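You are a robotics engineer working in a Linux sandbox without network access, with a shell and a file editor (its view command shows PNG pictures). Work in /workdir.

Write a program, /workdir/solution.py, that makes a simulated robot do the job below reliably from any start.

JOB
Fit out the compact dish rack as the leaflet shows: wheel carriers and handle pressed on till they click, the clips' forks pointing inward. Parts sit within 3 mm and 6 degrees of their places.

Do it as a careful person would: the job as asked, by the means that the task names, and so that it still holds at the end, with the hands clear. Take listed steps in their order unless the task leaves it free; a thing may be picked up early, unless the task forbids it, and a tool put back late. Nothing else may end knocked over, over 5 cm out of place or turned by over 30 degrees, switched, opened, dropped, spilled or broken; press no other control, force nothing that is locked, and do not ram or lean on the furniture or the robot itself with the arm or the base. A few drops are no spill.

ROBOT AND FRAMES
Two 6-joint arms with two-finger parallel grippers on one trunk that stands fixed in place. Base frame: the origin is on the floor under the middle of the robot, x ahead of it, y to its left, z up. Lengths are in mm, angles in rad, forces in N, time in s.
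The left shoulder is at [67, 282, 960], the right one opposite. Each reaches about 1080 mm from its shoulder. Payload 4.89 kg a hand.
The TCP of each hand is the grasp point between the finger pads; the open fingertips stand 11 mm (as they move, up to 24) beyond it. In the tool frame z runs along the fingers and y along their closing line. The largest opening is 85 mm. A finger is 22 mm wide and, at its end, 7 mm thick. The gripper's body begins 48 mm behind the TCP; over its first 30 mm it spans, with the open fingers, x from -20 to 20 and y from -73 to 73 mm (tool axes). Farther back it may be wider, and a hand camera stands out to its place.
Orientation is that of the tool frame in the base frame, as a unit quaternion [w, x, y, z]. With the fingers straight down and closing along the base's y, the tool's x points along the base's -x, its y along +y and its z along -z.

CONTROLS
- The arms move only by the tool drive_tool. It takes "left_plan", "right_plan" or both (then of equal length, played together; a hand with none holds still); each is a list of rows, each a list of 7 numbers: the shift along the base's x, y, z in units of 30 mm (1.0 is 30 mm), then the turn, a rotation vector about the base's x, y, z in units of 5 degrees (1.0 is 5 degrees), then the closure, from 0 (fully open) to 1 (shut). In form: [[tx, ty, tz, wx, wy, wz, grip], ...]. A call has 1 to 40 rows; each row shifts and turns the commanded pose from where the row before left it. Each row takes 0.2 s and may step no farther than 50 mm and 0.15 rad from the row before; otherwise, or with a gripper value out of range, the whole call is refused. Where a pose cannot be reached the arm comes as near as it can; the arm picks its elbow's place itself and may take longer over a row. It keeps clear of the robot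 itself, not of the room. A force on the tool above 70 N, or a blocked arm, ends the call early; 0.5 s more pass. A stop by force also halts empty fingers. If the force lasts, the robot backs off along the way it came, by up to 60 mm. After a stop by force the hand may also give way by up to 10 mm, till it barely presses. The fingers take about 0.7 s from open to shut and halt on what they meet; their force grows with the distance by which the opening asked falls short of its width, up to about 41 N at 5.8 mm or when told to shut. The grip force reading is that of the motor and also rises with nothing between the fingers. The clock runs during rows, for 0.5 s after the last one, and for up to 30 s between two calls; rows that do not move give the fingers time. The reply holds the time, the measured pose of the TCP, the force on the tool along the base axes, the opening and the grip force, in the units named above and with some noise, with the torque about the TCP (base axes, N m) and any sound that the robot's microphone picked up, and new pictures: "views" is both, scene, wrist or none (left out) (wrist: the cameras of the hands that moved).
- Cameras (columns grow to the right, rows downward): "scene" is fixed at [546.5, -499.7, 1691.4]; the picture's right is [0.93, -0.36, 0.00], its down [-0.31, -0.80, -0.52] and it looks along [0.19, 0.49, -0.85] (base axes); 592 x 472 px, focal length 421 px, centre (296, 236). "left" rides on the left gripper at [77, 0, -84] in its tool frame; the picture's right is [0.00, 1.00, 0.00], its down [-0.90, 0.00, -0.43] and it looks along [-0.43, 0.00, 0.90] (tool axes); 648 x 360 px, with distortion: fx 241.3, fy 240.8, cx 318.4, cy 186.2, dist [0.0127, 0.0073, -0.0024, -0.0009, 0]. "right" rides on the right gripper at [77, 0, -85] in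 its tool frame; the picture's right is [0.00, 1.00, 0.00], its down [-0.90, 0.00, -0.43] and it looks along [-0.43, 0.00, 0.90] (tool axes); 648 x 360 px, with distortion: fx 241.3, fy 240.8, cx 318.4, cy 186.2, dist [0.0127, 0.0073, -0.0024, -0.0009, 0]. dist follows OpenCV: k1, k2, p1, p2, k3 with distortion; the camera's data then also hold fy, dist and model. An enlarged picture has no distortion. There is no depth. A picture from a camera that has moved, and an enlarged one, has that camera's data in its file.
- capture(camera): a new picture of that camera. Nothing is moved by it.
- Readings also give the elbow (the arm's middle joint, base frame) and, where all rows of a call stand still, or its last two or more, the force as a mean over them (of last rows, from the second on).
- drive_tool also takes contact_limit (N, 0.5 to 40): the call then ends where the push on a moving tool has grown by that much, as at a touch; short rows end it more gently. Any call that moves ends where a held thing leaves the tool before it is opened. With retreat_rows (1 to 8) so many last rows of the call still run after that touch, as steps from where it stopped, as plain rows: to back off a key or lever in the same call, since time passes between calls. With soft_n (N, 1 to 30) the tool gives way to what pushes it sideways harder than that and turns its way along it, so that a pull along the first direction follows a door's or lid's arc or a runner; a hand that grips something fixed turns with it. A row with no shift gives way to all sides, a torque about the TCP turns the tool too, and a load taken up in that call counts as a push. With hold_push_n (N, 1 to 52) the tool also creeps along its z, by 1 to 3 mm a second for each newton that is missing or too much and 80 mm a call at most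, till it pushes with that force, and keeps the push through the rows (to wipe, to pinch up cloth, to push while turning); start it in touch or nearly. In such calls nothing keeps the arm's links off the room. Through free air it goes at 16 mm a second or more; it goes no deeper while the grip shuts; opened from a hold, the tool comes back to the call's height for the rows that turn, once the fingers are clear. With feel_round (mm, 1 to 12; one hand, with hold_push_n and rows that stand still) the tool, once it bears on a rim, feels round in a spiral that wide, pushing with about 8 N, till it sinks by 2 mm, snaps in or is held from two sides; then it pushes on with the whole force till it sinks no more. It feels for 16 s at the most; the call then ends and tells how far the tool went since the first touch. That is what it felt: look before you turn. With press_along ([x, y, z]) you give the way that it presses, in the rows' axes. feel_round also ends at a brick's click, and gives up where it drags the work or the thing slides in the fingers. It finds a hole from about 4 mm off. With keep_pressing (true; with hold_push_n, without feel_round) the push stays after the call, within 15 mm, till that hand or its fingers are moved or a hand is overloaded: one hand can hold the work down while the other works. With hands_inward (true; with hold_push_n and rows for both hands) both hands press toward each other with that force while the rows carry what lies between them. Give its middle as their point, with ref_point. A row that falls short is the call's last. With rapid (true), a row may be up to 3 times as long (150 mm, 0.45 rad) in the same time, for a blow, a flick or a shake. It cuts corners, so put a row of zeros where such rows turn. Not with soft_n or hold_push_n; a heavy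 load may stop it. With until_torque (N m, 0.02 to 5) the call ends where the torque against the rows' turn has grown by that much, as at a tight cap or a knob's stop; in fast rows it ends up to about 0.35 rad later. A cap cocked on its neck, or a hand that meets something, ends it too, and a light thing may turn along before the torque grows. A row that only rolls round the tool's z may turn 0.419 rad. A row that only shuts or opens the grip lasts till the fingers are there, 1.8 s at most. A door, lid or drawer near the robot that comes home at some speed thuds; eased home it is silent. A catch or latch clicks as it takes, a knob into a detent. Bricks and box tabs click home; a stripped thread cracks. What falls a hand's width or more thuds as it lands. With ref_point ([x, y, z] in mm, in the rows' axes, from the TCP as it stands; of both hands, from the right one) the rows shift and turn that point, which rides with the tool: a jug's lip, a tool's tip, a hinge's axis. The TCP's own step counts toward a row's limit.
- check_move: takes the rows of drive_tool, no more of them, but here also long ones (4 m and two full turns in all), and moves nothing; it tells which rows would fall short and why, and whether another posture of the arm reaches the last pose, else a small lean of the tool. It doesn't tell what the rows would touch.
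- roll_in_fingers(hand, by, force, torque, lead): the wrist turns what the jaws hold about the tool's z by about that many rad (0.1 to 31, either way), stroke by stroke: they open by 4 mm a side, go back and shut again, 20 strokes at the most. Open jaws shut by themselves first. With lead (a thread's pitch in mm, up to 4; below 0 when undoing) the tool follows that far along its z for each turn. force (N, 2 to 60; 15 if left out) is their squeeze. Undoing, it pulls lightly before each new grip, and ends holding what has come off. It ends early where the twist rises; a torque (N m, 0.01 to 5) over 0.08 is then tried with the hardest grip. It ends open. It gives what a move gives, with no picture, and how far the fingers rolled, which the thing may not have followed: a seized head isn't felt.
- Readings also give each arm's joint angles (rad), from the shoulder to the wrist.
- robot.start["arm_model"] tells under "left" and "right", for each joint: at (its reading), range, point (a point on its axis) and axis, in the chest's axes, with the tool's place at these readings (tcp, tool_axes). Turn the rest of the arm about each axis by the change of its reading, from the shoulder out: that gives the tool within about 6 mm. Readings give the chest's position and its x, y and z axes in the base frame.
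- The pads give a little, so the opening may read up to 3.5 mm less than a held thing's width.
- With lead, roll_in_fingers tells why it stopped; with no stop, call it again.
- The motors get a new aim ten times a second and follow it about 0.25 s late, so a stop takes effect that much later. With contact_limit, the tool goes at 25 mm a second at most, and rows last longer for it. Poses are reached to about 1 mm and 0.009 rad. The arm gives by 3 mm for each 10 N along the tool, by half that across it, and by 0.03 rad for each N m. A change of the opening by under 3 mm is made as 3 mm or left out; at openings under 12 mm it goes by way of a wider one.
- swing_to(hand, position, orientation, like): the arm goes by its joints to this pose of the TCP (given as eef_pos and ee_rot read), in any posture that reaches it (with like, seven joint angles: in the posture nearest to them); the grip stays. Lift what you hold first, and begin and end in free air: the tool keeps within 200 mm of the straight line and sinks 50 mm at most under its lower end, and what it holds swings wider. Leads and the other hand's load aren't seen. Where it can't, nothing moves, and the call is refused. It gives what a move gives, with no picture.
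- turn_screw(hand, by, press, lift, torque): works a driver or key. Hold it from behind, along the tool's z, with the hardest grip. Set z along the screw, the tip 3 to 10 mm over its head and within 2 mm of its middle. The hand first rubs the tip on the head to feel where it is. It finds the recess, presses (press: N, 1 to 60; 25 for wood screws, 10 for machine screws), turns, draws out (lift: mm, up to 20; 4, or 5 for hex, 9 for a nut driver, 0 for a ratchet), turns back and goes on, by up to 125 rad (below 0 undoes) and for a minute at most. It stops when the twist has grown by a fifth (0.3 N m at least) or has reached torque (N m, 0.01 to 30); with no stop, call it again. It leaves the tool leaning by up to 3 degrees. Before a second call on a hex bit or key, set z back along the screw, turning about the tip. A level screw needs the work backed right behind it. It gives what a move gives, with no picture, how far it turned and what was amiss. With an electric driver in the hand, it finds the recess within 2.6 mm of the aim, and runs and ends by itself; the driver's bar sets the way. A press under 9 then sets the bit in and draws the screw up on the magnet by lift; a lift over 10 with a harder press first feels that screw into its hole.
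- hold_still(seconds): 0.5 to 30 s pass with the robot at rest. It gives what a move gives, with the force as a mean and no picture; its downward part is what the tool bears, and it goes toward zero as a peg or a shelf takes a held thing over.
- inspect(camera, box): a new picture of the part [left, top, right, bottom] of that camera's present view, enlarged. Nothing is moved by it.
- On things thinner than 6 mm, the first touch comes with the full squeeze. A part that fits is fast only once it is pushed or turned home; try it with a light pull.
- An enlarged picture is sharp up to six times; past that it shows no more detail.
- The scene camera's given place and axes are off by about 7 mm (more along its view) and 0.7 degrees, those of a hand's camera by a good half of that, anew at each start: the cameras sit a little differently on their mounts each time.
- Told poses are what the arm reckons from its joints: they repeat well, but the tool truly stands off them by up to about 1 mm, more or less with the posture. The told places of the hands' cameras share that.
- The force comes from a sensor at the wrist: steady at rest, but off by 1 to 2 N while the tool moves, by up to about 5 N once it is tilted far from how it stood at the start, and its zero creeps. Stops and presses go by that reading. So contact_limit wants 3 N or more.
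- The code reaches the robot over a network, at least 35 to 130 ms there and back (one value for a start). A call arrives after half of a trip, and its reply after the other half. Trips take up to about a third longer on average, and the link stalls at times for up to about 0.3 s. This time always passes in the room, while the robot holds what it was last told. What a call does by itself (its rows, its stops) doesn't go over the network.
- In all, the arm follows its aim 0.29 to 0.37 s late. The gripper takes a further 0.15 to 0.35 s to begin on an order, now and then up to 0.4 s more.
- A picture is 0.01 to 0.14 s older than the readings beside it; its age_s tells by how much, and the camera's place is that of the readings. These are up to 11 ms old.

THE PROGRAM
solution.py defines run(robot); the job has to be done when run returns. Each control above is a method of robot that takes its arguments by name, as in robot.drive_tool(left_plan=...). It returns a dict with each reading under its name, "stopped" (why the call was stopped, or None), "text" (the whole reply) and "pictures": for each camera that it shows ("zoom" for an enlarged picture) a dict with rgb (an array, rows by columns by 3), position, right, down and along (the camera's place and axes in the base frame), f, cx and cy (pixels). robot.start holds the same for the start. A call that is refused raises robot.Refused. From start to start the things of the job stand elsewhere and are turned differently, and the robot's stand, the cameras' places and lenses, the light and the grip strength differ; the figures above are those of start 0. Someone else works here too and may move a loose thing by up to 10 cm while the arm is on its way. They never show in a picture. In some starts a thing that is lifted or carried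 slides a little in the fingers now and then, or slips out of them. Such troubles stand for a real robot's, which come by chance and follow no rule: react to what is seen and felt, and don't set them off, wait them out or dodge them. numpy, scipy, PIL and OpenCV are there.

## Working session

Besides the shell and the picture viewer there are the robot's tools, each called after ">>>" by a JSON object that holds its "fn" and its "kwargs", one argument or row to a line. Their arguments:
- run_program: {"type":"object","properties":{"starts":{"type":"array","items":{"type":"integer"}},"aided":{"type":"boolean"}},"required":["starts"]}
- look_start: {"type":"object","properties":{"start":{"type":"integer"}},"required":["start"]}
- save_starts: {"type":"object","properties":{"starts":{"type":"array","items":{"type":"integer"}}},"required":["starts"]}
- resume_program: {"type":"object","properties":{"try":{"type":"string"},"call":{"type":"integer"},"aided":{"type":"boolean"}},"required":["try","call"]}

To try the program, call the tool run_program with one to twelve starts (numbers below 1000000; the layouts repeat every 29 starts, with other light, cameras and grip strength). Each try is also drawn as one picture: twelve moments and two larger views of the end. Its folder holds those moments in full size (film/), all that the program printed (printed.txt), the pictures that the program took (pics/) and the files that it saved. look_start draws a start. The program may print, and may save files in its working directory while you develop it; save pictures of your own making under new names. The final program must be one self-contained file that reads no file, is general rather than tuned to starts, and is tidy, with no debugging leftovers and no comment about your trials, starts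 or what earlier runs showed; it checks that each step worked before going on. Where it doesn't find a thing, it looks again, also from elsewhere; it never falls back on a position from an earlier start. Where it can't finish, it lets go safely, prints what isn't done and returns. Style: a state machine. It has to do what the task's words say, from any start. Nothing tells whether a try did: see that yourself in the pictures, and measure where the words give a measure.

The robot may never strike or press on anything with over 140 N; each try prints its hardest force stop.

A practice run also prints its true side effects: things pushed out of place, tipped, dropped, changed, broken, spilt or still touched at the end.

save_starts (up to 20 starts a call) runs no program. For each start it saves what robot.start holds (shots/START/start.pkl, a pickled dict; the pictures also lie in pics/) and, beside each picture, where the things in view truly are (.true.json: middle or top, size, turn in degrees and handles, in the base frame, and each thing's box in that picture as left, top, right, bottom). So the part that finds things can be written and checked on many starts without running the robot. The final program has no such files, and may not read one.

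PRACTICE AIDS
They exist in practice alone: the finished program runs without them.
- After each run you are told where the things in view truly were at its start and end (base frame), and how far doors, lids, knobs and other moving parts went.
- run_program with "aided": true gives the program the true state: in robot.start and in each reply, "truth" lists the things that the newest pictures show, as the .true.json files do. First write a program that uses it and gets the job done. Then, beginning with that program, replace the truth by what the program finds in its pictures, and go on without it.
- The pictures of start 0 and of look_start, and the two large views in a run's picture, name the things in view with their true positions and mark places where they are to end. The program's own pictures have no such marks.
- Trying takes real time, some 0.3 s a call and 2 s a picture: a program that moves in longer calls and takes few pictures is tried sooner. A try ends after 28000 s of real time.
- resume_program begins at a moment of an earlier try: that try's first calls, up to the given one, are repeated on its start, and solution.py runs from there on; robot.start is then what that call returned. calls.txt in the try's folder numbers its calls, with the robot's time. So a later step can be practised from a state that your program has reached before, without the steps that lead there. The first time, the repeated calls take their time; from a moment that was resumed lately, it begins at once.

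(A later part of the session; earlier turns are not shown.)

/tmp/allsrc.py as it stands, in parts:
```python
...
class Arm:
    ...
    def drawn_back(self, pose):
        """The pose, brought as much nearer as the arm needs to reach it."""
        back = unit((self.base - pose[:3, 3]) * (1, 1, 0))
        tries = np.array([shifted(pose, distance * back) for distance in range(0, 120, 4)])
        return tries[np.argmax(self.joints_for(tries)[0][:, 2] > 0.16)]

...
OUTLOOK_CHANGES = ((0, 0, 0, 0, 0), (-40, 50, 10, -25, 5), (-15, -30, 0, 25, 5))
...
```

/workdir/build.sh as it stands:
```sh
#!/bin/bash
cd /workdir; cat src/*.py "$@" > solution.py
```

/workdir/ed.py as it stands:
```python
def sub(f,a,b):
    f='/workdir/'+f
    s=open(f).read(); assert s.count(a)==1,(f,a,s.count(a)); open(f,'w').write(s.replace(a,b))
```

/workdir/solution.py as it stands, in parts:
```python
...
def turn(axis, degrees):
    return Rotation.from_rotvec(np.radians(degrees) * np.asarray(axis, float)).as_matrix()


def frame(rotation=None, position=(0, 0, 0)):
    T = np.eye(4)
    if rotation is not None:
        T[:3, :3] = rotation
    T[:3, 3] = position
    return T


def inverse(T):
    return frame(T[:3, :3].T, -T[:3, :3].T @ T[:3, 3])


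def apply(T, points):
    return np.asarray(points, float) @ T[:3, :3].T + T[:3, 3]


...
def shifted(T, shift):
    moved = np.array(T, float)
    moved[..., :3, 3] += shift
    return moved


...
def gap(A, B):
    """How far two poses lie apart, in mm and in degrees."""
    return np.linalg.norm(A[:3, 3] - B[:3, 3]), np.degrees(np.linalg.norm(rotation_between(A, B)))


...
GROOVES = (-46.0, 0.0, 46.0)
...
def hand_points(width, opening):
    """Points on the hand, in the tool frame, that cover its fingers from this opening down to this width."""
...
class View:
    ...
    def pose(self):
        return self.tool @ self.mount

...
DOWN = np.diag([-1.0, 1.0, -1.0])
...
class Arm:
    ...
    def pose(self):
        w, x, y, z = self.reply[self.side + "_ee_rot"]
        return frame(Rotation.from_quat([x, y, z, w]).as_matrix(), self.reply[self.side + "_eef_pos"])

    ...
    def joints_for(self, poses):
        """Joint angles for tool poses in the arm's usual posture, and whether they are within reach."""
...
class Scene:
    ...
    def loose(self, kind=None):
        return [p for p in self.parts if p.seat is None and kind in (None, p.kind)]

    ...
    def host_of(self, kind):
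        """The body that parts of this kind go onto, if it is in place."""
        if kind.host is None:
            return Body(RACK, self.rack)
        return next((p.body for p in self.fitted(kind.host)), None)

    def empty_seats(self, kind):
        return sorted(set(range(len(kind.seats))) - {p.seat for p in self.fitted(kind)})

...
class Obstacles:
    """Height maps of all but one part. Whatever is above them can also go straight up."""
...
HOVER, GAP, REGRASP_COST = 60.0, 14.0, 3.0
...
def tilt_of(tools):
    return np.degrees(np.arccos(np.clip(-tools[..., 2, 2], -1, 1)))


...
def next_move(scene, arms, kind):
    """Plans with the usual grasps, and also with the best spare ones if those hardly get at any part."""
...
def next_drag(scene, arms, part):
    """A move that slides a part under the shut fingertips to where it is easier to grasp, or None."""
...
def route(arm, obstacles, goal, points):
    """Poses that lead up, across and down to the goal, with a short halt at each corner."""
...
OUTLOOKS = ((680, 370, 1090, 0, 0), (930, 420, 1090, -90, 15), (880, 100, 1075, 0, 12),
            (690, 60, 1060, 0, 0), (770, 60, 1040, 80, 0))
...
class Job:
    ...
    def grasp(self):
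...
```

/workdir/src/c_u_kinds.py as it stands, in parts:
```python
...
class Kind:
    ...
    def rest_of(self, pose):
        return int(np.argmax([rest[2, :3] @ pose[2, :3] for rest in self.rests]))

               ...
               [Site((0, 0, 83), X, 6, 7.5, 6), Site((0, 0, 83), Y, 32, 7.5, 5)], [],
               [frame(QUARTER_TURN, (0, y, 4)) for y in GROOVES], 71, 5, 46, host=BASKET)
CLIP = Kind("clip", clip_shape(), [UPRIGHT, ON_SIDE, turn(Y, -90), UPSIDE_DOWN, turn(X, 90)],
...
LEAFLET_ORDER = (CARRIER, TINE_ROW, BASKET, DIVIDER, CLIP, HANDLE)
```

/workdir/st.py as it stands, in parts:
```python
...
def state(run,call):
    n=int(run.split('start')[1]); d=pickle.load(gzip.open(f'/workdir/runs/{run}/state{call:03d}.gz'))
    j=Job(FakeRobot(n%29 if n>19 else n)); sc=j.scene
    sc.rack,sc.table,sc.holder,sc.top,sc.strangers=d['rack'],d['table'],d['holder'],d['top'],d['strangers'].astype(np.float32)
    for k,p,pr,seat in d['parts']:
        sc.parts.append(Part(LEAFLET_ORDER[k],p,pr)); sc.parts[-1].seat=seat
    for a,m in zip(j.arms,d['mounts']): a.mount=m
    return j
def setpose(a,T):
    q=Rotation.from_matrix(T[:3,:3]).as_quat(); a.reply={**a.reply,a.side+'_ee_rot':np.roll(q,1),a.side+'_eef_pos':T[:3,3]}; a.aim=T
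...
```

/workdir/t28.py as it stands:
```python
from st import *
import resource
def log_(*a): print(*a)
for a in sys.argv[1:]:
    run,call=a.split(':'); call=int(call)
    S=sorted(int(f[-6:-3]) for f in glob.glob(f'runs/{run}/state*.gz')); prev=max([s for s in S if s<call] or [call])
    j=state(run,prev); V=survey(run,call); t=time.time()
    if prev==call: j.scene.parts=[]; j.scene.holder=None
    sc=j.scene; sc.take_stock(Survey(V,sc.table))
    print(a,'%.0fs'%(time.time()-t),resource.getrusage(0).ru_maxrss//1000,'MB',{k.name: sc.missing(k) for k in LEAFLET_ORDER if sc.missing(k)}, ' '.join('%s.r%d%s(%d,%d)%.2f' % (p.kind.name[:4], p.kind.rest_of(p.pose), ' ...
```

```bash
cd /workdir && export OMP_NUM_THREADS=1 && python3 - <<'EOF'
from ed import sub
sub('src/c_u_kinds.py','(0, y, 4)) for y in GROOVES','(0, y, 4.5)) for y in GROOVES')
EOF
cat > t10.py <<'EOF'
from st import *
def desc(P,k): return '%s(%d,%d)'%('r%d'%k.rest_of(P),P[0,3],P[1,3])
def sim(j,kinds=LEAFLET_ORDER):
    sc=j.scene; t0=time.time(); n=0
    for kind in LEAFLET_ORDER:
        line=[]
        for it in range(20 if kind in kinds else 0):
            if not sc.empty_seats(kind) or not sc.loose(kind): break
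            m=next_move(sc,j.arms,kind)
            if m is None: m=next_drag(sc,j.arms,sc.loose(kind)[0]); line.append('DRAG')
            if m is None: line.append('STUCK '+str([desc(p.pose,kind) for p in sc.loose(kind)])+str(sc.empty_seats(kind))); break
            a,b=m.part.pose@m.grasp.tool,m.goal@m.grasp.tool
            line.append('%s %s>%s w%d %d/%d c%.1f'%(m.arm.side[0],desc(m.part.pose,kind),desc(m.goal,kind) if m.seat is None else 'S%d'%m.seat,m.grasp.width,round(tilt_of(a)),round(tilt_of(b)),m.cost))
            O=Obstacles(sc,m.part); pts=np.concatenate([hand_points(m.grasp.width,m.grasp.opening),apply(inverse(m.grasp.tool),kind.points)])
            setpose(m.arm,shifted(a,HOVER*Z))
            try: R=route(m.arm,O,shifted(b,(35 if m.seat is None else kind.engage+GAP)*Z),pts)
            except Mishap: line[-1]+=' NOWAY'
            m.part.pose,m.part.seat=m.goal,m.seat; n+=1
        if line: print('  ',kind.name[:5],' | '.join(line))
        for p,k in zip(sc.loose(kind),sc.empty_seats(kind)): p.pose,p.seat=sc.host_of(kind).pose@kind.seats[k],k
    print('rack',sc.rack[:2,3].round(),'moves',n,'time',round(time.time()-t0))
if __name__=='__main__':
    for a in sys.argv[1:]: sim(state(a.split(':')[0],int(a.split(':')[1])))
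EOF
python3 t10.py 014_start2:24 014_start5:24; ./build.sh devtail.py; python3 -m pyflakes solution.py 2>&1 | head; python3 - <<'EOF'
from st import *
j=state('014_start5',24)
for a in j.arms:
  for ch in OUTLOOK_CHANGES:
    out=[]
    for x,y,z,yaw,tilt in np.add(OUTLOOKS,ch):
        o=-a.inward; P=frame(turn(Y,-tilt)@turn(Z,yaw*o)@DOWN,(x,20+y*o,z)); Q=a.drawn_back(P); q,w=a.joints_for(Q)
        out.append('%d:%s e%.2f r%.1f'%(gap(P,Q)[0],w,q[2],q[5]))
    print(a.side,out)
EOF
```

```text
   wheel r r0(743,-244)>S0 w36 0/0 c1.7 | r r1(646,-208)>r0(738,-258) w36 60/30 c8.3 | r r0(738,-258)>S1 w36 0/0 c1.7 | r r1(770,-393)>r0(648,-200) w36 45/45 c8.8 | l r0(648,-200)>S2 w36 0/0 c2.1 | DRAG | r r1(984,29)>r1(984,-120) w0 20/20 c18.7 | r r1(984,-120)>r1(761,-238) w32 20/20 c13.6 | l r1(761,-238)>r0(688,522) w36 60/30 c8.7 | l r0(688,522)>S3 w36 0/0 c2.2
   tine  l r0(801,347)>S0 w12 0/0 c0.3 | l r0(721,357)>S1 w12 0/0 c0.3 | l r0(655,381)>S2 w12 0/0 c0.3 | l r0(860,343)>S3 w12 0/0 c0.3 | l r0(1022,391)>r0(688,380) w12 30/30 c5.9 | l r0(688,380)>S4 w12 0/0 c1.5
   baske r r0(926,-372)>S0 w3 0/0 c0.3
   divid r r0(867,-187)>S0 w6 1/0 c0.4 | r r0(873,-266)>S1 w6 2/0 c0.4 | r r0(870,-228)>S2 w6 1/0 c0.4
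   clip l r0(685,-322)>S1 w20 15/15 c4.5 | r r0(1014,-255)>S0 w20 30/30 c5.1
   handl l r1(587,253)>r3(644,269) w28 45/45 c12.5 | l r3(644,269)>S0 w18 60/30 c6.5
rack [775.  44.] moves 23 time 63
   wheel r r0(694,-215)>S0 w36 0/0 c0.7 | r r0(757,-177)>S1 w36 0/0 c0.7 | r r0(843,-187)>r0(688,-188) w36 0/0 c5.5 | l r0(688,-188)>S2 w36 0/0 c1.7 | DRAG | r r1(979,1)>r1(971,30) w0 25/25 c19.8 | DRAG | l r1(971,30)>r1(971,60) w0 20/20 c19.6 | DRAG | l r1(971,60)>r1(1001,112) w0 15/15 c18.9 | l r1(1001,112)>r1(671,562) w32 30/30 c16.0 | l r1(671,562)>r0(638,506) w36 60/30 c8.3 | l r0(638,506)>S3 w36 0/0 c1.7
   tine  l r0(833,414)>S0 w12 0/0 c0.3 | l r0(759,392)>S1 w12 0/0 c0.3 | l r0(698,432)>S2 w12 0/0 c0.3 | l r0(949,274)>S3 w12 15/15 c1.0 | l r0(1068,438)>r0(688,498) w12 30/30 c6.4 | l r0(688,498)>S4 w12 0/0 c1.3
   baske r r0(878,-324)>S0 w3 0/0 c0.3
   divid r r0(926,-215)>S0 w6 15/15 c0.9 | r r0(933,-138)>S1 w6 15/15 c0.9 | r r0(930,-178)>S2 w6 15/15 c0.9
   clip l r0(634,-157)>S1 w20 0/0 c2.0 | r r0(730,-331)>S0 w20 30/30 c5.2
   handl l r1(657,361)>r5(625,-303) w28 45/45 c12.5 | r r5(625,-303)>S0 w18 60/30 c6.5
rack [774.  95.] moves 24 time 58
python3.13: No module named pyflakes
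left ['0:True e1.39 r-0.2', '0:True e0.63 r-1.8', '0:True e0.52 r0.2', '0:True e1.12 r0.3', '0:True e0.83 r1.7']
left ['0:True e1.57 r-0.7', '0:True e0.96 r-2.3', '0:True e0.97 r-0.3', '0:True e1.39 r-0.2', '0:True e1.18 r1.2']
left ['0:True e1.51 r0.3', '0:True e0.87 r-1.3', '0:True e0.71 r0.7', '0:True e1.20 r0.8', '0:True e0.94 r2.2']
right ['0:True e1.38 r0.1', '0:True e0.63 r1.7', '0:True e0.36 r-0.3', '0:True e1.03 r-0.4', '0:True e0.72 r-1.7']
right ['0:True e1.57 r0.6', '0:True e0.97 r2.2', '0:True e0.90 r0.2', '0:True e1.33 r0.1', '0:True e1.11 r-1.2']
right ['0:True e1.50 r-0.4', '0:True e0.86 r1.2', '0:True e0.58 r-0.7', '0:True e1.11 r-0.9', '0:True e0.84 r-2.2']
```

```bash
cd /workdir && cat > lint.py <<'EOF'
import dis,builtins,types,sys,re
src=open('solution.py').read(); g={}; code=compile(src,'solution.py','exec'); exec(code,g)
used=set(); attrs=set()
def walk(c):
    for i in dis.get_instructions(c):
        if i.opname in('LOAD_GLOBAL','LOAD_NAME'):
            used.add(i.argval)
            if i.opname=='LOAD_GLOBAL' and i.argval not in g and not hasattr(builtins,i.argval): print('undefined',i.argval,c.co_name)
    for k in c.co_consts:
        if isinstance(k,types.CodeType): walk(k)
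walk(code)
print('unused',[n for n in g if n not in used and not n.startswith('__')])
print('unused methods',[m for m in re.findall(r'    def (\w+)',src) if len(re.findall(r'\b'+m+r'\b',src))<2])
print('self attrs never set',sorted({a for a in re.findall(r'(?:self|arm|scene|kind|part)\.(\w+)',src) if not re.search(r'def '+a+r'\b|self\.'+a+r'\b[\w., ]* = |[" ]'+a+r'[" ]',src)}))
print('long lines',sum(len(l)>130 for l in src.split('\n')))
EOF
python3 lint.py
```

```text
unused ['tumbled', 'run', 'traceback']
unused methods ['__getattr__']
self attrs never set []
long lines 20
```

>>> {"fn": "run_program", "kwargs": {
  "starts": [13,14,15,16,17,18,19,2,5,6,8,9]
}}

```text
start 13: the simulator could not run this start; take another

start 14: the program ran to its end; ended at 1113 s after 485 calls; force stops 0; side effects: none; picture: runs/016_start14/film.png
truly, at the start (base frame, mm): tine row middle [698.0, 382.0, 772.0], turned -1.0 degrees; tine row middle [763.0, 355.0, 772.0], turned 3.0 degrees; tine row middle [809.0, 357.0, 772.0], turned 0.0 degrees; tine row middle [855.0, 368.0, 772.0], turned -4.0 degrees; tine row middle [915.0, 355.0, 772.0], turned 0.0 degrees; narrow cutlery basket middle [904.0, -357.0, 777.0], turned -83.0 degrees; basket divider middle [886.0, -198.0, 791.0], turned -12.0 degrees; basket divider middle [878.0, -237.0, 791.0], turned -12.0 degrees; basket divider middle [870.0, -273.0, 791.0], turned -12.0 degrees; stem glass clip middle [948.0, -113.0, 749.0], turned -2.0 degrees; stem glass clip middle [771.0, -360.0, 749.0], turned 157.0 degrees; wheel carrier middle [624.0, -230.0, 763.0], turned -2.0 degrees; wheel carrier middle [700.0, -261.0, 750.0], turned 177.0 degrees; wheel carrier middle [763.0,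 -212.0, 763.0], turned 4.0 degrees; wheel carrier middle [803.0, -233.0, 763.0], turned -1.0 degrees; rack handle middle [637.0, 334.0, 749.0], turned -93.0 degrees
truly, at the end (base frame, mm): tine row middle [776.0, 47.0, 800.0], turned 90.0 degrees; tine row middle [776.0, 6.0, 800.0], turned 90.0 degrees; tine row middle [776.0, 167.0, 800.0], turned 90.0 degrees; tine row middle [775.0, 127.0, 800.0], turned -90.0 degrees; tine row middle [776.0, 87.0, 800.0], turned 90.0 degrees; narrow cutlery basket middle [777.0, -65.0, 805.0], turned -90.0 degrees; basket divider middle [824.0, -64.0, 818.0], turned -90.0 degrees; basket divider middle [730.0, -65.0, 818.0], turned -89.0 degrees; basket divider middle [777.0, -64.0, 818.0], turned -90.0 degrees; stem glass clip middle [874.0, 146.0, 853.0], turned -89.0 degrees; stem glass clip middle [874.0, 67.0, 853.0], turned -90.0 degrees; wheel carrier middle [712.0, 226.0, 779.0], turned 90.0 degrees; wheel carrier middle [840.0, 226.0, 779.0], turned -90.0 degrees; wheel carrier middle [712.0, -136.0, 779.0], turned 90.0 degrees; wheel carrier middle [840.0, -136.0, 780.0], turned 90.0 degrees; rack handle middle [658.0, 45.0, 856.0], turned 89.0 degrees
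The rack is fitted out.

start 15: the program ran to its end; ended at 1719 s after 709 calls; force stops 0; side effects: none; picture: runs/016_start15/film.png
truly, at the start (base frame, mm): tine row middle [967.0, 297.0, 772.0], turned -174.0 degrees; tine row middle [802.0, 301.0, 772.0], turned 3.0 degrees; tine row middle [859.0, 294.0, 772.0], turned -6.0 degrees; tine row middle [913.0, 303.0, 772.0], turned 3.0 degrees; tine row middle [1018.0, 72.0, 772.0], turned 164.0 degrees; narrow cutlery basket middle [871.0, -429.0, 777.0], turned -89.0 degrees; basket divider middle [935.0, -242.0, 791.0], turned 0.0 degrees; basket divider middle [935.0, -282.0, 791.0], turned 0.0 degrees; basket divider middle [935.0, -319.0, 791.0], turned 0.0 degrees; stem glass clip middle [1016.0, -204.0, 749.0], turned 98.0 degrees; stem glass clip middle [684.0, -446.0, 749.0], turned -56.0 degrees; wheel carrier middle [646.0, -82.0, 750.0], turned 38.0 degrees; wheel carrier middle [733.0, -273.0, 763.0], turned -17.0 degrees; wheel carrier middle [662.0, -341.0, 750.0], turned 1.0 degrees; wheel carrier middle [828.0, -260.0, 750.0], turned -98.0 degrees; rack handle middle [691.0, 326.0, 749.0], turned 178.0 degrees
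truly, at the end (base frame, mm): tine row middle [826.0, -44.0, 800.0], turned -90.0 degrees; tine row middle [827.0, 76.0, 800.0], turned 90.0 degrees; tine row middle [826.0, 36.0, 800.0], turned -90.0 degrees; tine row middle [825.0, -4.0, 800.0], turned 90.0 degrees; tine row middle [826.0, 116.0, 800.0], turned 90.0 degrees; narrow cutlery basket middle [826.0, -116.0, 805.0], turned -90.0 degrees; basket divider middle [780.0, -116.0, 818.0], turned -90.0 degrees; basket divider middle [827.0, -115.0, 818.0], turned -90.0 degrees; basket divider middle [874.0, -115.0, 818.0], turned 90.0 degrees; stem glass clip middle [924.0, 96.0, 853.0], turned -90.0 degrees; stem glass clip middle [924.0, 16.0, 853.0], turned -90.0 degrees; wheel carrier middle [889.0, -187.0, 779.0], turned -90.0 degrees; wheel carrier middle [761.0, -187.0, 779.0], turned -91.0 degrees; wheel carrier middle [762.0, 175.0, 779.0], turned -90.0 degrees; wheel carrier middle [890.0, 175.0, 779.0], turned -90.0 degrees; rack handle middle [708.0, -6.0, 856.0], turned 90.0 degrees
Trouble: the divider doesn't go home
Trouble: the fingers missed the handle
The rack is fitted out.

start 16: the simulator could not run this start; take another

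start 17: the simulator could not run this start; take another

start 18: the simulator could not run this start; take another

start 19: the program did not end by itself; ended at 53 s after 24 calls; force stops 0; side effects: none; picture: runs/016_start19/film.png
truly, at the start (base frame, mm): tine row middle [808.0, 424.0, 772.0], turned 10.0 degrees; tine row middle [749.0, 406.0, 772.0], turned 178.0 degrees; tine row middle [1054.0, 370.0, 772.0], turned -18.0 degrees; tine row middle [899.0, 434.0, 772.0], turned -12.0 degrees; tine row middle [978.0, 397.0, 772.0], turned -3.0 degrees; narrow cutlery basket middle [893.0, -323.0, 777.0], turned -89.0 degrees; basket divider middle [937.0, -148.0, 791.0], turned -3.0 degrees; basket divider middle [935.0, -188.0, 791.0], turned -3.0 degrees; basket divider middle [933.0, -224.0, 791.0], turned -3.0 degrees; stem glass clip middle [732.0, -268.0, 749.0], turned -99.0 degrees; stem glass clip middle [697.0, -330.0, 749.0], turned 34.0 degrees; wheel carrier middle [702.0, -162.0, 763.0], turned -4.0 degrees; wheel carrier middle [746.0, -169.0, 763.0], turned -3.0 degrees; wheel carrier middle [824.0, -184.0, 750.0], turned -53.0 degrees; wheel carrier middle [1039.0, -162.0, 750.0], turned -175.0 degrees; rack handle middle [688.0, 441.0, 754.0], turned -98.0 degrees
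truly, at the end (base frame, mm): tine row middle [808.0, 424.0, 772.0], turned 10.0 degrees; tine row middle [749.0, 406.0, 772.0], turned 178.0 degrees; tine row middle [1054.0, 370.0, 772.0], turned -18.0 degrees; tine row middle [899.0, 434.0, 772.0], turned -12.0 degrees; tine row middle [978.0, 397.0, 772.0], turned -3.0 degrees; narrow cutlery basket middle [893.0, -323.0, 777.0], turned -89.0 degrees; basket divider middle [937.0, -148.0, 791.0], turned -3.0 degrees; basket divider middle [935.0, -188.0, 791.0], turned -3.0 degrees; basket divider middle [933.0, -224.0, 791.0], turned -3.0 degrees; stem glass clip middle [732.0, -268.0, 749.0], turned -99.0 degrees; stem glass clip middle [697.0, -330.0, 749.0], turned 34.0 degrees; wheel carrier middle [702.0, -162.0, 763.0], turned -4.0 degrees; wheel carrier middle [746.0, -169.0, 763.0], turned -3.0 degrees; wheel carrier middle [824.0, -184.0, 750.0], turned -53.0 degrees; wheel carrier middle [1039.0, -162.0, 750.0], turned -175.0 degrees; rack handle middle [688.0, 441.0, 754.0], turned -98.0 degrees

start 2: the program ran to its end; ended at 1810 s after 703 calls; force stops 0; side effects: dish rack tipped; dish rack on the floor; dish rack is still touched; dish carrier0 is still touched; dish carrier1 is still touched; picture: runs/016_start2/film.png
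truly, at the start (base frame, mm): tine row middle [656.0, 382.0, 772.0], turned 1.0 degrees; tine row middle [721.0, 359.0, 772.0], turned 1.0 degrees; tine row middle [801.0, 348.0, 772.0], turned -2.0 degrees; tine row middle [860.0, 344.0, 772.0], turned 7.0 degrees; tine row middle [1022.0, 392.0, 772.0], turned 118.0 degrees; narrow cutlery basket middle [927.0, -372.0, 777.0], turned -107.0 degrees; basket divider middle [867.0, -188.0, 791.0], turned 6.0 degrees; basket divider middle [871.0, -228.0, 791.0], turned 6.0 degrees; basket divider middle [874.0, -265.0, 791.0], turned 6.0 degrees; stem glass clip middle [666.0, -324.0, 749.0], turned -84.0 degrees; stem glass clip middle [997.0, -246.0, 749.0], turned -118.0 degrees; wheel carrier middle [627.0, -222.0, 750.0], turned 35.0 degrees; wheel carrier middle [744.0, -245.0, 763.0], turned -4.0 degrees; wheel carrier middle [759.0, -374.0, 750.0], turned -59.0 degrees; wheel carrier middle [964.0, 19.0, 750.0], turned 29.0 degrees; rack handle middle [601.0, 254.0, 749.0], turned 86.0 degrees
truly, at the end (base frame, mm): tine row middle [656.0, 382.0, 772.0], turned 1.0 degrees; tine row middle [721.0, 359.0, 772.0], turned 1.0 degrees; tine row middle [801.0, 348.0, 772.0], turned -2.0 degrees; tine row middle [860.0, 344.0, 772.0], turned 7.0 degrees; tine row middle [1022.0, 392.0, 772.0], turned 118.0 degrees; narrow cutlery basket middle [927.0, -372.0, 777.0], turned -107.0 degrees; basket divider middle [867.0, -188.0, 791.0], turned 6.0 degrees; basket divider middle [871.0, -228.0, 791.0], turned 6.0 degrees; basket divider middle [874.0, -265.0, 791.0], turned 6.0 degrees; stem glass clip middle [622.0, -380.0, 749.0], turned -84.0 degrees; stem glass clip middle [997.0, -246.0, 749.0], turned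 -118.0 degrees; wheel carrier middle [111.0, -8.0, 201.0], turned 142.0 degrees; wheel carrier middle [29.0, -106.0, 206.0], turned 137.0 degrees; wheel carrier middle [791.0, 39.0, 770.0], turned -93.0 degrees; wheel carrier middle [708.0, -143.0, 750.0], turned -90.0 degrees; rack handle middle [601.0, 254.0, 749.0], turned 86.0 degrees
Trouble: the wheel carrier doesn't go home
Trouble: the wheel carrier doesn't go home
Trouble: something is in the way of setting down the wheel carrier
Trouble: the wheel carrier slipped out
Trouble: the wheel carrier doesn't go home
Trouble: the wheel carrier slipped out
Trouble: the wheel carrier doesn't go home
Trouble: the wheel carrier slipped out
Not fitted: 4 x wheel carrier, 5 x tine row, 1 x basket, 3 x divider, 2 x clip, 1 x handle

start 5: the program ran to its end; ended at 1527 s after 565 calls; force stops 0; side effects: none; picture: runs/016_start5/film.png
truly, at the start (base frame, mm): tine row middle [700.0, 433.0, 772.0], turned -2.0 degrees; tine row middle [761.0, 393.0, 772.0], turned -2.0 degrees; tine row middle [835.0, 415.0, 772.0], turned -4.0 degrees; tine row middle [951.0, 275.0, 772.0], turned -169.0 degrees; tine row middle [1069.0, 439.0, 772.0], turned -118.0 degrees; narrow cutlery basket middle [880.0, -326.0, 777.0], turned -87.0 degrees; basket divider middle [934.0, -139.0, 791.0], turned -4.0 degrees; basket divider middle [931.0, -179.0, 791.0], turned -4.0 degrees; basket divider middle [928.0, -216.0, 791.0], turned -4.0 degrees; stem glass clip middle [635.0, -178.0, 749.0], turned -1.0 degrees; stem glass clip middle [713.0, -327.0, 749.0], turned -107.0 degrees; wheel carrier middle [696.0, -217.0, 763.0], turned -15.0 degrees; wheel carrier middle [965.0, -16.0, 750.0], turned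 47.0 degrees; wheel carrier middle [758.0, -179.0, 763.0], turned -9.0 degrees; wheel carrier middle [845.0, -188.0, 763.0], turned -28.0 degrees; rack handle middle [645.0, 362.0, 749.0], turned -92.0 degrees
truly, at the end (base frame, mm): tine row middle [774.0, 96.0, 800.0], turned 90.0 degrees; tine row middle [774.0, 56.0, 800.0], turned 90.0 degrees; tine row middle [774.0, 137.0, 800.0], turned -90.0 degrees; tine row middle [774.0, 177.0, 800.0], turned -90.0 degrees; tine row middle [774.0, 217.0, 800.0], turned -90.0 degrees; narrow cutlery basket middle [774.0, -16.0, 805.0], turned -90.0 degrees; basket divider middle [821.0, -17.0, 818.0], turned 90.0 degrees; basket divider middle [774.0, -17.0, 818.0], turned -90.0 degrees; basket divider middle [727.0, -15.0, 818.0], turned -90.0 degrees; stem glass clip middle [872.0, 196.0, 853.0], turned -90.0 degrees; stem glass clip middle [872.0, 116.0, 853.0], turned -90.0 degrees; wheel carrier middle [710.0, -86.0, 779.0], turned -90.0 degrees; wheel carrier middle [839.0, 276.0, 779.0], turned -90.0 degrees; wheel carrier middle [838.0, -86.0, 779.0], turned -90.0 degrees; wheel carrier middle [711.0, 276.0, 779.0], turned -90.0 degrees; rack handle middle [656.0, 95.0, 856.0], turned -89.0 degrees
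The rack is fitted out.

start 6: the program ran to its end; ended at 1454 s after 584 calls; force stops 0; side effects: none; picture: runs/016_start6/film.png
truly, at the start (base frame, mm): tine row middle [709.0, 359.0, 772.0], turned 0.0 degrees; tine row middle [753.0, 353.0, 772.0], turned -1.0 degrees; tine row middle [801.0, 384.0, 772.0], turned -1.0 degrees; tine row middle [987.0, 332.0, 772.0], turned 4.0 degrees; tine row middle [873.0, 370.0, 772.0], turned 4.0 degrees; narrow cutlery basket middle [903.0, -373.0, 777.0], turned -104.0 degrees; basket divider middle [877.0, -193.0, 791.0], turned -3.0 degrees; basket divider middle [875.0, -233.0, 791.0], turned -3.0 degrees; basket divider middle [873.0, -270.0, 791.0], turned -3.0 degrees; stem glass clip middle [795.0, -252.0, 749.0], turned 170.0 degrees; stem glass clip middle [614.0, -386.0, 749.0], turned -28.0 degrees; wheel carrier middle [638.0, -288.0, 750.0], turned 136.0 degrees; wheel carrier middle [714.0, -245.0, 763.0], turned -5.0 degrees; wheel carrier middle [754.0, -217.0, 763.0], turned 0.0 degrees; wheel carrier middle [991.0, -123.0, 750.0], turned -24.0 degrees; rack handle middle [639.0, 325.0, 749.0], turned -83.0 degrees
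truly, at the end (base frame, mm): tine row middle [776.0, 47.0, 800.0], turned 89.0 degrees; tine row middle [776.0, 7.0, 800.0], turned 90.0 degrees; tine row middle [776.0, 87.0, 800.0], turned 90.0 degrees; tine row middle [777.0, 167.0, 800.0], turned 90.0 degrees; tine row middle [776.0, 127.0, 800.0], turned 90.0 degrees; narrow cutlery basket middle [776.0, -65.0, 805.0], turned -90.0 degrees; basket divider middle [823.0, -65.0, 818.0], turned -90.0 degrees; basket divider middle [729.0, -65.0, 818.0], turned -89.0 degrees; basket divider middle [776.0, -66.0, 818.0], turned -90.0 degrees; stem glass clip middle [874.0, 67.0, 853.0], turned -91.0 degrees; stem glass clip middle [874.0, 147.0, 853.0], turned -91.0 degrees; wheel carrier middle [712.0, 226.0, 779.0], turned -90.0 degrees; wheel carrier middle [839.0, -136.0, 779.0], turned -91.0 degrees; wheel carrier middle [711.0, -136.0, 779.0], turned 90.0 degrees; wheel carrier middle [840.0, 226.0, 779.0], turned -90.0 degrees; rack handle middle [658.0, 45.0, 856.0], turned -91.0 degrees
Trouble: the wheel carrier isn't where it was seen
Trouble: the tine row slipped out
The rack is fitted out.

start 8: the program ran to its end; ended at 1336 s after 513 calls; force stops 0; side effects: none; picture: runs/016_start8/film.png
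truly, at the start (base frame, mm): tine row middle [691.0, 291.0, 772.0], turned 3.0 degrees; tine row middle [740.0, 271.0, 772.0], turned -1.0 degrees; tine row middle [840.0, 275.0, 772.0], turned 3.0 degrees; tine row middle [964.0, 52.0, 772.0], turned 168.0 degrees; tine row middle [1029.0, 274.0, 772.0], turned 121.0 degrees; narrow cutlery basket middle [937.0, -471.0, 777.0], turned -95.0 degrees; basket divider middle [930.0, -293.0, 791.0], turned -8.0 degrees; basket divider middle [925.0, -333.0, 791.0], turned -8.0 degrees; basket divider middle [919.0, -369.0, 791.0], turned -8.0 degrees; stem glass clip middle [784.0, -328.0, 749.0], turned -168.0 degrees; stem glass clip middle [749.0, -428.0, 749.0], turned 30.0 degrees; wheel carrier middle [640.0, -352.0, 763.0], turned 4.0 degrees; wheel carrier middle [708.0, -329.0, 763.0], turned -12.0 degrees; wheel carrier middle [655.0, -477.0, 750.0], turned -93.0 degrees; wheel carrier middle [845.0, -340.0, 763.0], turned 6.0 degrees; rack handle middle [631.0, 221.0, 749.0], turned 101.0 degrees
truly, at the end (base frame, mm): tine row middle [775.0, -93.0, 800.0], turned 90.0 degrees; tine row middle [775.0, -53.0, 800.0], turned 90.0 degrees; tine row middle [775.0, -13.0, 800.0], turned 90.0 degrees; tine row middle [775.0, 67.0, 800.0], turned 90.0 degrees; tine row middle [775.0, 27.0, 800.0], turned 90.0 degrees; narrow cutlery basket middle [774.0, -164.0, 805.0], turned -90.0 degrees; basket divider middle [821.0, -163.0, 818.0], turned -90.0 degrees; basket divider middle [727.0, -164.0, 818.0], turned 90.0 degrees; basket divider middle [774.0, -163.0, 818.0], turned 90.0 degrees; stem glass clip middle [873.0, 47.0, 853.0], turned -89.0 degrees; stem glass clip middle [873.0, -33.0, 853.0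], turned -89.0 degrees; wheel carrier middle [712.0, 126.0, 779.0], turned 90.0 degrees; wheel carrier middle [839.0, -236.0, 779.0], turned -90.0 degrees; wheel carrier middle [840.0, 126.0, 779.0], turned -91.0 degrees; wheel carrier middle [711.0, -236.0, 779.0], turned 90.0 degrees; rack handle middle [657.0, -54.0, 856.0], turned -91.0 degrees
Trouble: the fingers met something above the tine row
The rack is fitted out.

start 9: the program ran to its end; ended at 1364 s after 542 calls; force stops 0; side effects: none; picture: runs/016_start9/film.png
truly, at the start (base frame, mm): tine row middle [699.0, 268.0, 772.0], turned -5.0 degrees; tine row middle [752.0, 248.0, 772.0], turned 3.0 degrees; tine row middle [810.0, 274.0, 772.0], turned 0.0 degrees; tine row middle [884.0, 251.0, 772.0], turned 0.0 degrees; tine row middle [1057.0, 323.0, 772.0], turned 156.0 degrees; narrow cutlery basket middle [913.0, -464.0, 777.0], turned -90.0 degrees; basket divider middle [960.0, -308.0, 791.0], turned -6.0 degrees; basket divider middle [956.0, -348.0, 791.0], turned -6.0 degrees; basket divider middle [952.0, -385.0, 791.0], turned -6.0 degrees; stem glass clip middle [658.0, -456.0, 749.0], turned -58.0 degrees; stem glass clip middle [615.0, -216.0, 749.0], turned 160.0 degrees; wheel carrier middle [642.0, -318.0, 763.0], turned 12.0 degrees; wheel carrier middle [750.0, -454.0, 750.0], turned -164.0 degrees; wheel carrier middle [740.0, -315.0, 750.0], turned 18.0 degrees; wheel carrier middle [937.0, -180.0, 750.0], turned 6.0 degrees; rack handle middle [623.0, 237.0, 754.0], turned -81.0 degrees
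truly, at the end (base frame, mm): tine row middle [775.0, -95.0, 800.0], turned -90.0 degrees; tine row middle [775.0, -15.0, 800.0], turned 90.0 degrees; tine row middle [776.0, 25.0, 800.0], turned 90.0 degrees; tine row middle [775.0, -55.0, 800.0], turned 90.0 degrees; tine row middle [775.0, 65.0, 800.0], turned 90.0 degrees; narrow cutlery basket middle [775.0, -165.0, 805.0], turned -90.0 degrees; basket divider middle [822.0, -166.0, 818.0], turned 90.0 degrees; basket divider middle [728.0, -166.0, 818.0], turned 90.0 degrees; basket divider middle [775.0, -165.0, 818.0], turned -90.0 degrees; stem glass clip middle [873.0, -35.0, 853.0], turned -90.0 degrees; stem glass clip middle [873.0, 45.0, 853.0], turned -90.0 degrees; wheel carrier middle [711.0, -237.0, 780.0], turned 89.0 degrees; wheel carrier middle [839.0, -237.0, 780.0], turned -91.0 degrees; wheel carrier middle [839.0, 125.0, 779.0], turned -90.0 degrees; wheel carrier middle [711.0, 125.0, 780.0], turned -91.0 degrees; rack handle middle [657.0, -56.0, 856.0], turned -89.0 degrees
Trouble: the tine row slipped out
The rack is fitted out.
```

```bash
cd /workdir; ls runs | grep 016; for s in 13 16 17 18 19; do echo $s; ls runs/016_start$s 2>/dev/null | tr '\n' ' '; tail -3 runs/016_start$s/log.txt 2>/dev/null| cut -c1-200; done; tail -qn1 runs/016_start*/log.txt | cut -c1-100; dmesg 2>/dev/null | tail -5; cat /sys/fs/cgroup/memory.events /sys/fs/cgroup/memory.max /sys/fs/cgroup/memory.peak 2>/dev/null; grep -v "==" runs/016_start2/log.txt | cut -c1-190 | head -75
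```

```text
016_start13
016_start14
016_start15
016_start16
016_start17
016_start18
016_start19
016_start2
016_start5
016_start6
016_start8
016_start9
13
log.txt pics printed.txt solution.py survey024.pkl [0] == survey
[24] calibrated left [775.56  44.85 740.43] 0.8006389899920086 [-2.72 -6.74 -3.18]
[24] calibrated right [775.13  43.37 740.83] 0.8511534531426099 [ 1.94  0.7  -5.34]
16
log.txt pics printed.txt solution.py survey024.pkl [0] == survey
[24] calibrated left [773.79  45.27 740.08] 0.8045601041968141 [ 0.6   1.61 -2.56]
[24] calibrated right [774.15  45.08 740.57] 0.8573283929332995 [ 1.75 -0.41  7.82]
17
log.txt pics printed.txt solution.py survey024.pkl [0] == survey
[24] calibrated left [775.52 144.06 741.27] 0.7738285907844892 [ 1.55 -7.26  0.66]
[24] calibrated right [773.88 143.96 740.18] 0.7969855959194624 [-3.02  4.58  7.21]
18
log.txt pics printed.txt solution.py survey024.pkl [0] == survey
[24] calibrated left [775.24 -54.2  740.25] 0.774125173645231 [-3.67  2.13 -3.73]
[24] calibrated right [775.3  -55.24 741.  ] 0.7935606737153217 [-4.25  1.37 -3.39]
19
calls.txt film film.png log.txt pics printed.txt solution.py survey024.pkl [0] == survey
[24] calibrated left [824.79  94.46 741.19] 0.8066673625632527 [ 0.42  0.79 -0.75]
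[24] calibrated right [825.18  93.95 741.79] 0.8176745600030844 [-1.18  0.09 -3.72]
[24] calibrated right [775.13  43.37 740.83] 0.8511534531426099 [ 1.94  0.7  -5.34]
[485] real time 2367 cpu 132 robot time 1106.5 1113.2
[709] real time 3351 cpu 188 robot time 1712.4 1719.2
[24] calibrated right [774.15  45.08 740.57] 0.8573283929332995 [ 1.75 -0.41  7.82]
[24] calibrated right [773.88 143.96 740.18] 0.7969855959194624 [-3.02  4.58  7.21]
[24] calibrated right [775.3  -55.24 741.  ] 0.7935606737153217 [-4.25  1.37 -3.39]
[24] calibrated right [825.18  93.95 741.79] 0.8176745600030844 [-1.18  0.09 -3.72]
[703] real time 4376 cpu 325 robot time 1803.2 1809.9
[565] real time 2901 cpu 231 robot time 1519.8 1526.7
[584] real time 3000 cpu 187 robot time 1446.6 1453.5
[513] real time 2566 cpu 186 robot time 1329.4 1336.4
[542] real time 2631 cpu 183 robot time 1357.2 1364.1
[24] calibrated left [775.68  43.49 741.71] 0.7861083317379757 [-3.78  1.72 -4.33]
[24] calibrated right [774.59  44.12 740.94] 0.840671626243346 [-5.    2.59  0.54]
[24] stock {} divi.r0^(870,-227)0.78 divi.r0^(867,-187)0.77 divi.r0^(873,-266)0.76 tine.r0(860,343)0.74 tine.r0(801,347)0.71 whee.r0(744,-244)0.70 tine.r0(656,381)0.70 whee.r1(984,29)0.67 ba
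[24] MOVE wheel carrier right r0(744,-244) > S0 w36 tilt 0/0 cost 1.7
[26]     look#0 wheel carrier shift [-0.16  0.43 -0.38] rot [-0.01 -0.07 -0.01] support 0.92 n 214
[30]     down off [-0.28  0.32  0.24] 0.1deg F [ 0.5 -0.9  1.4] M [0.14 0.08 0.02] w 46.0  
[31]     shut off [-0.18  0.32  0.44] 0.1deg F [ 0.5 -0.8  1.6] M [0.16 0.07 0.02] w 36.0  
[34]     look#1 wheel carrier shift [-0.15 -0.64 -0.01] rot [-1.3   0.12 -0.09] support 0.92 n 115
[35]     look#2 rack shift [-0.31 -0.73 -0.81] rot [ 0.09  0.06 -0.06] support 0.80 n 559
[39]     in off [ 0.33 -0.18  4.72] 0.4deg F [0.1 0.3 0.5] M [-0.08  0.05  0.04] w 36.0 contact 
[40]     pressed off [ 0.33 -0.28  4.72] 0.4deg F [-1.5 -0.4  7.3] M [-0.08  0.13  0.04] w 36.0  
[41]     pressed off [ 0.33 -0.18  4.62] 0.4deg F [-2.7 -0.5 11.4] M [-0.12  0.15  0.04] w 36.0  
[42]     pressed off [0.23 0.12 2.42] 0.4deg F [-3.6 -0.9 14. ] M [-0.08  0.1   0.03] w 36.0  
[43]     HEARD snap None
[43]     pressed off [0.13 0.02 1.02] 0.4deg F [-4.  -1.  15.1] M [-0.07  0.03  0.02] w 36.0  snap
[44]     eased off [0.13 0.02 1.02] 0.4deg F [-0.4 -0.3  2.1] M [ 0.   -0.11  0.02] w 36.0  
[48]     look#3 wheel carrier shift [ 0.37 -0.17  0.48] rot [ 0.18 -0.07 -0.34] support 0.94 n 152
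[48] MOVE wheel carrier right r1(646,-208) > r0(738,-258) w36 tilt 60/30 cost 8.3
[50]     look#4 wheel carrier shift [-1.97 -1.62 -0.81] rot [ 0.01 -0.    0.25] support 0.96 n 208
[55]     down off [-0.25  0.84 -0.5 ] 0.4deg F [-0.7 -0.9  1.3] M [0.01 0.17 0.07] w 46.4  
[56]     table off [-0.35  0.94 -1.8 ] 0.3deg F [ 0.1 -0.3  2.3] M [-0.05  0.22  0.07] w 46.4 contact 
[58]     shut off [-0.35  0.84  0.2 ] 0.3deg F [ 0.1 -0.9  1.5] M [0.02 0.23 0.12] w 36.0  
[61]     look#5 wheel carrier shift [-0.86 -0.24 -1.7 ] rot [-0.01 -0.65 -0.3 ] support 0.94 n 162
[65]     set off [ 0.02  0.42 -0.88] 0.3deg F [-0.1  0.   0.7] M [ 0.04 -0.01  0.  ] w 36.0 contact 
[67] MOVE wheel carrier right r0(737,-257) > S1 w36 tilt 0/0 cost 1.7
[70]     look#6 wheel carrier shift [ 0.26 -0.52 -0.68] rot [-0.   -0.08  0.22] support 0.94 n 214
[75]     down off [-0.35  0.61 -0.2 ] 0.3deg F [ 0.1 -0.2  1.5] M [0.04 0.02 0.01] w 46.0  
[76]     shut off [-0.35  0.61  0.  ] 0.3deg F [ 0.  -0.3  1.4] M [0.05 0.01 0.01] w 36.0  
[79]     look#7 wheel carrier shift [-0.61 -1.33 -2.54] rot [0.7  0.42 0.09] support 0.73 n 160
[80]     look#8 rack shift [-1.14  0.36 -1.06] rot [ 0.   -0.03 -0.  ] support 0.86 n 376
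[84]     in off [ 0.62 -0.49  8.57] 0.6deg F [ 0.3 -0.3  1. ] M [-0.04 -0.06  0.03] w 36.0 contact 
[89]     probe off [-0.18 -1.99  8.87] 0.3deg F [-0.1  0.4 -0.7] M [-0.13 -0.03  0.01] w 36.0 contact 
[94]     probe off [ 0.82 -0.49  8.97] 0.5deg F [-0.5 -0.4 -1.7] M [-0.04 -0.03  0.04] w 36.0 contact 
[97]     probe off [ 0.42 -3.99 16.67] 0.5deg F [-0.2 -1.1 -0.9] M [0.03 0.06 0.  ] w 36.0 contact 
[102]     probe off [0.82 0.01 9.07] 0.4deg F [-1.  -1.5 -2.1] M [ 0.12 -0.13  0.  ] w 36.0 contact 
[105]     probe off [ 0.62 -0.89  9.17] 0.3deg F [ 0.  -0.1 -1.7] M [ 0.09 -0.1  -0.01] w 36.0 contact 
[106]     felt off [-1.48 -3.09  9.17] 2.0deg F [ 0.  -0.1  0.5] M [ 0.06  0.07 -0.01] w 36.0 stopped in row 3 (right hand): it sank and bears again, or is held from two sides; the commanded
[109]     look#9 wheel carrier shift [ 0.83 -1.85 -2.98] rot [-4.83 -0.75  1.08] support 0.83 n 161
[110]     look#10 rack shift [ 2.17 -0.28 -0.12] rot [ 0.03 -0.04  0.13] support 0.27 n 387
[114]     in off [ 0.21 -0.34 12.45] 0.3deg F [-0.9 -1.6 -1. ] M [0.22 0.08 0.29] w 36.0 contact 
[119]     probe off [-0.49 -1.64 12.15] 0.2deg F [-1.5 -0.1 -1. ] M [ 0.01 -0.01  0.19] w 36.0 contact 
[124]     probe off [-0.09 -0.14 12.35] 0.4deg F [-2.2 -1.4 -0.8] M [0.03 0.03 0.19] w 36.0 contact 
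[129]     probe off [ 0.91 -4.14 16.35] 0.5deg F [-2.   0.2  3.7] M [-0.03  0.01  0.02] w 36.0 contact 
[134]     probe off [ 0.31  0.66 12.15] 0.8deg F [-1.1 -2.8 -1.6] M [0.21 0.1  0.26] w 36.0 contact 
[138]     probe off [-0.29 -0.74 12.35] 0.5deg F [ 0.1 -1.1 -2.2] M [0.23 0.06 0.27] w 36.0 contact 
[139]     felt off [ 1.31 -5.04 11.15] 3.3deg F [-0.6  0.6  0.2] M [0.15 0.19 0.37] w 36.0 stopped in row 3 (right hand): it sank and bears again, or is held from two sides; the commanded po
[142]     look#11 wheel carrier shift [-1.18 -2.05 -0.79] rot [-6.12  1.1  -0.95] support 0.85 n 151
[143]     look#12 rack shift [ 1.24 -0.36 -0.39] rot [ 0.04 -0.04  0.08] support 0.24 n 446
[147]     in off [ 1.88 -2.85 12.06] 0.7deg F [ 0.3 -1.  -0.8] M [-0.12 -0.09 -0.07] w 36.0 contact 
[152]     probe off [ 1.48 -3.25 12.26] 0.8deg F [-0.5 -1.  -2.3] M [-0.05 -0.04 -0.05] w 36.0 contact 
[157]     probe off [ 2.38 -2.55 12.56] 0.9deg F [-0.1 -2.9 -2.2] M [ 0.16 -0.14 -0.03] w 36.0 contact 
[160]     probe off [ 0.48 -4.25 16.56] 0.5deg F [-0.9 -1.3 -1. ] M [ 0.02 -0.04 -0.07] w 36.0 contact 
[165]     probe off [ 2.78 -1.35 12.66] 0.9deg F [-0.3 -2.8 -2.5] M [ 0.18 -0.09  0.04] w 36.0 contact 
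[170]     probe off [ 1.38 -1.45 12.76] 0.9deg F [-0.4 -1.6 -1.4] M [-0.06 -0.06 -0.02] w 36.0 contact 
[171]     felt off [ 4.68 -5.45 12.06] 4.0deg F [1.1 0.1 3.3] M [ 0.04 -0.18 -0.02] w 36.0  
[174]     look#13 wheel carrier shift [-0.15 -1.77 -0.87] rot [-5.04  0.14 -0.19] support 0.84 n 170
[175]     look#14 rack shift [ 2.68 -0.7   0.41] rot [-0.04  0.01  0.09] support 0.27 n 489
[179]     in off [ 0.67 -1.91 11.83] 0.5deg F [ 0.3 -2.   0. ] M [-0.03 -0.04 -0.03] w 36.0 contact 
[181]     probe off [ 1.17 -2.01 12.03] 0.4deg F [-0.5 -0.8 -0.7] M [ 0.   -0.02 -0.03] w 36.0 contact 
[186]     probe off [ 1.27 -1.01 11.73] 0.6deg F [-0.2 -1.6 -1.8] M [ 0.04 -0.07  0.01] w 36.0 contact 
[189]     probe off [ 1.67 -4.71 15.53] 0.7deg F [-2.  -0.8  3.2] M [ 0.14  0.08 -0.01] w 36.0 contact 
[194]     probe off [ 1.47 -0.61 11.83] 0.4deg F [ 1.  -2.  -2.1] M [0.03 0.06 0.04] w 36.0 contact 
[199]     probe off [ 0.27 -0.91 11.83] 0.4deg F [-0.7 -1.8 -0.1] M [ 0.03 -0.06 -0.04] w 36.0 contact 
[200]     felt off [ 4.47 -5.81 10.43] 4.2deg F [ 11.  -12.7   3.3] M [-0.37 -0.58 -0.08] w 36.0  
[201] TROUBLE the wheel carrier doesn't go home
[205]     look#15 wheel carrier shift [ 0.45 -1.27 -0.85] rot [-1.23 -0.23  0.45] support 0.93 n 180
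[208]     set off [ 0.3   0.41 -0.55] 0.4deg F [-0.7 -1.2  1.2] M [ 0.18 -0.05  0.03] w 36.0 contact 
[210] MOVE wheel carrier right r0(670,-227) > S1 w36 tilt 0/0 cost 1.7
[213]     look#16 wheel carrier shift [-0.61  0.25 -0.73] rot [-0.04  0.07 -0.93] support 0.91 n 213
[217]     down off [-0.83 -0.09  0.66] 0.3deg F [-0.7 -0.9  1. ] M [ 0.12 -0.09  0.02] w 46.4  
[218]     shut off [-0.93 -0.09  0.86] 0.3deg F [-0.8 -0.7  1.2] M [ 0.12 -0.08  0.02] w 36.0  
[221]     look#17 wheel carrier shift [-0.06  0.2   0.08] rot [-1.41  0.08 -0.16] support 0.70 n 110
[222]     look#18 rack shift [-0.18 -2.91  0.41] rot [-0.05 -0.02 -0.2 ] support 0.28 n 540
[226]     in off [ 0.03 -0.42 22.08] 0.5deg F [ 0.3 -1.1  2.7] M [0.18 0.01 0.01] w 36.0 contact 
[231]     probe off [-0.17  2.18 22.28] 0.4deg F [-0.9 -0.9  1.9] M [ 0.13 -0.14  0.01] w 36.0 contact 
```

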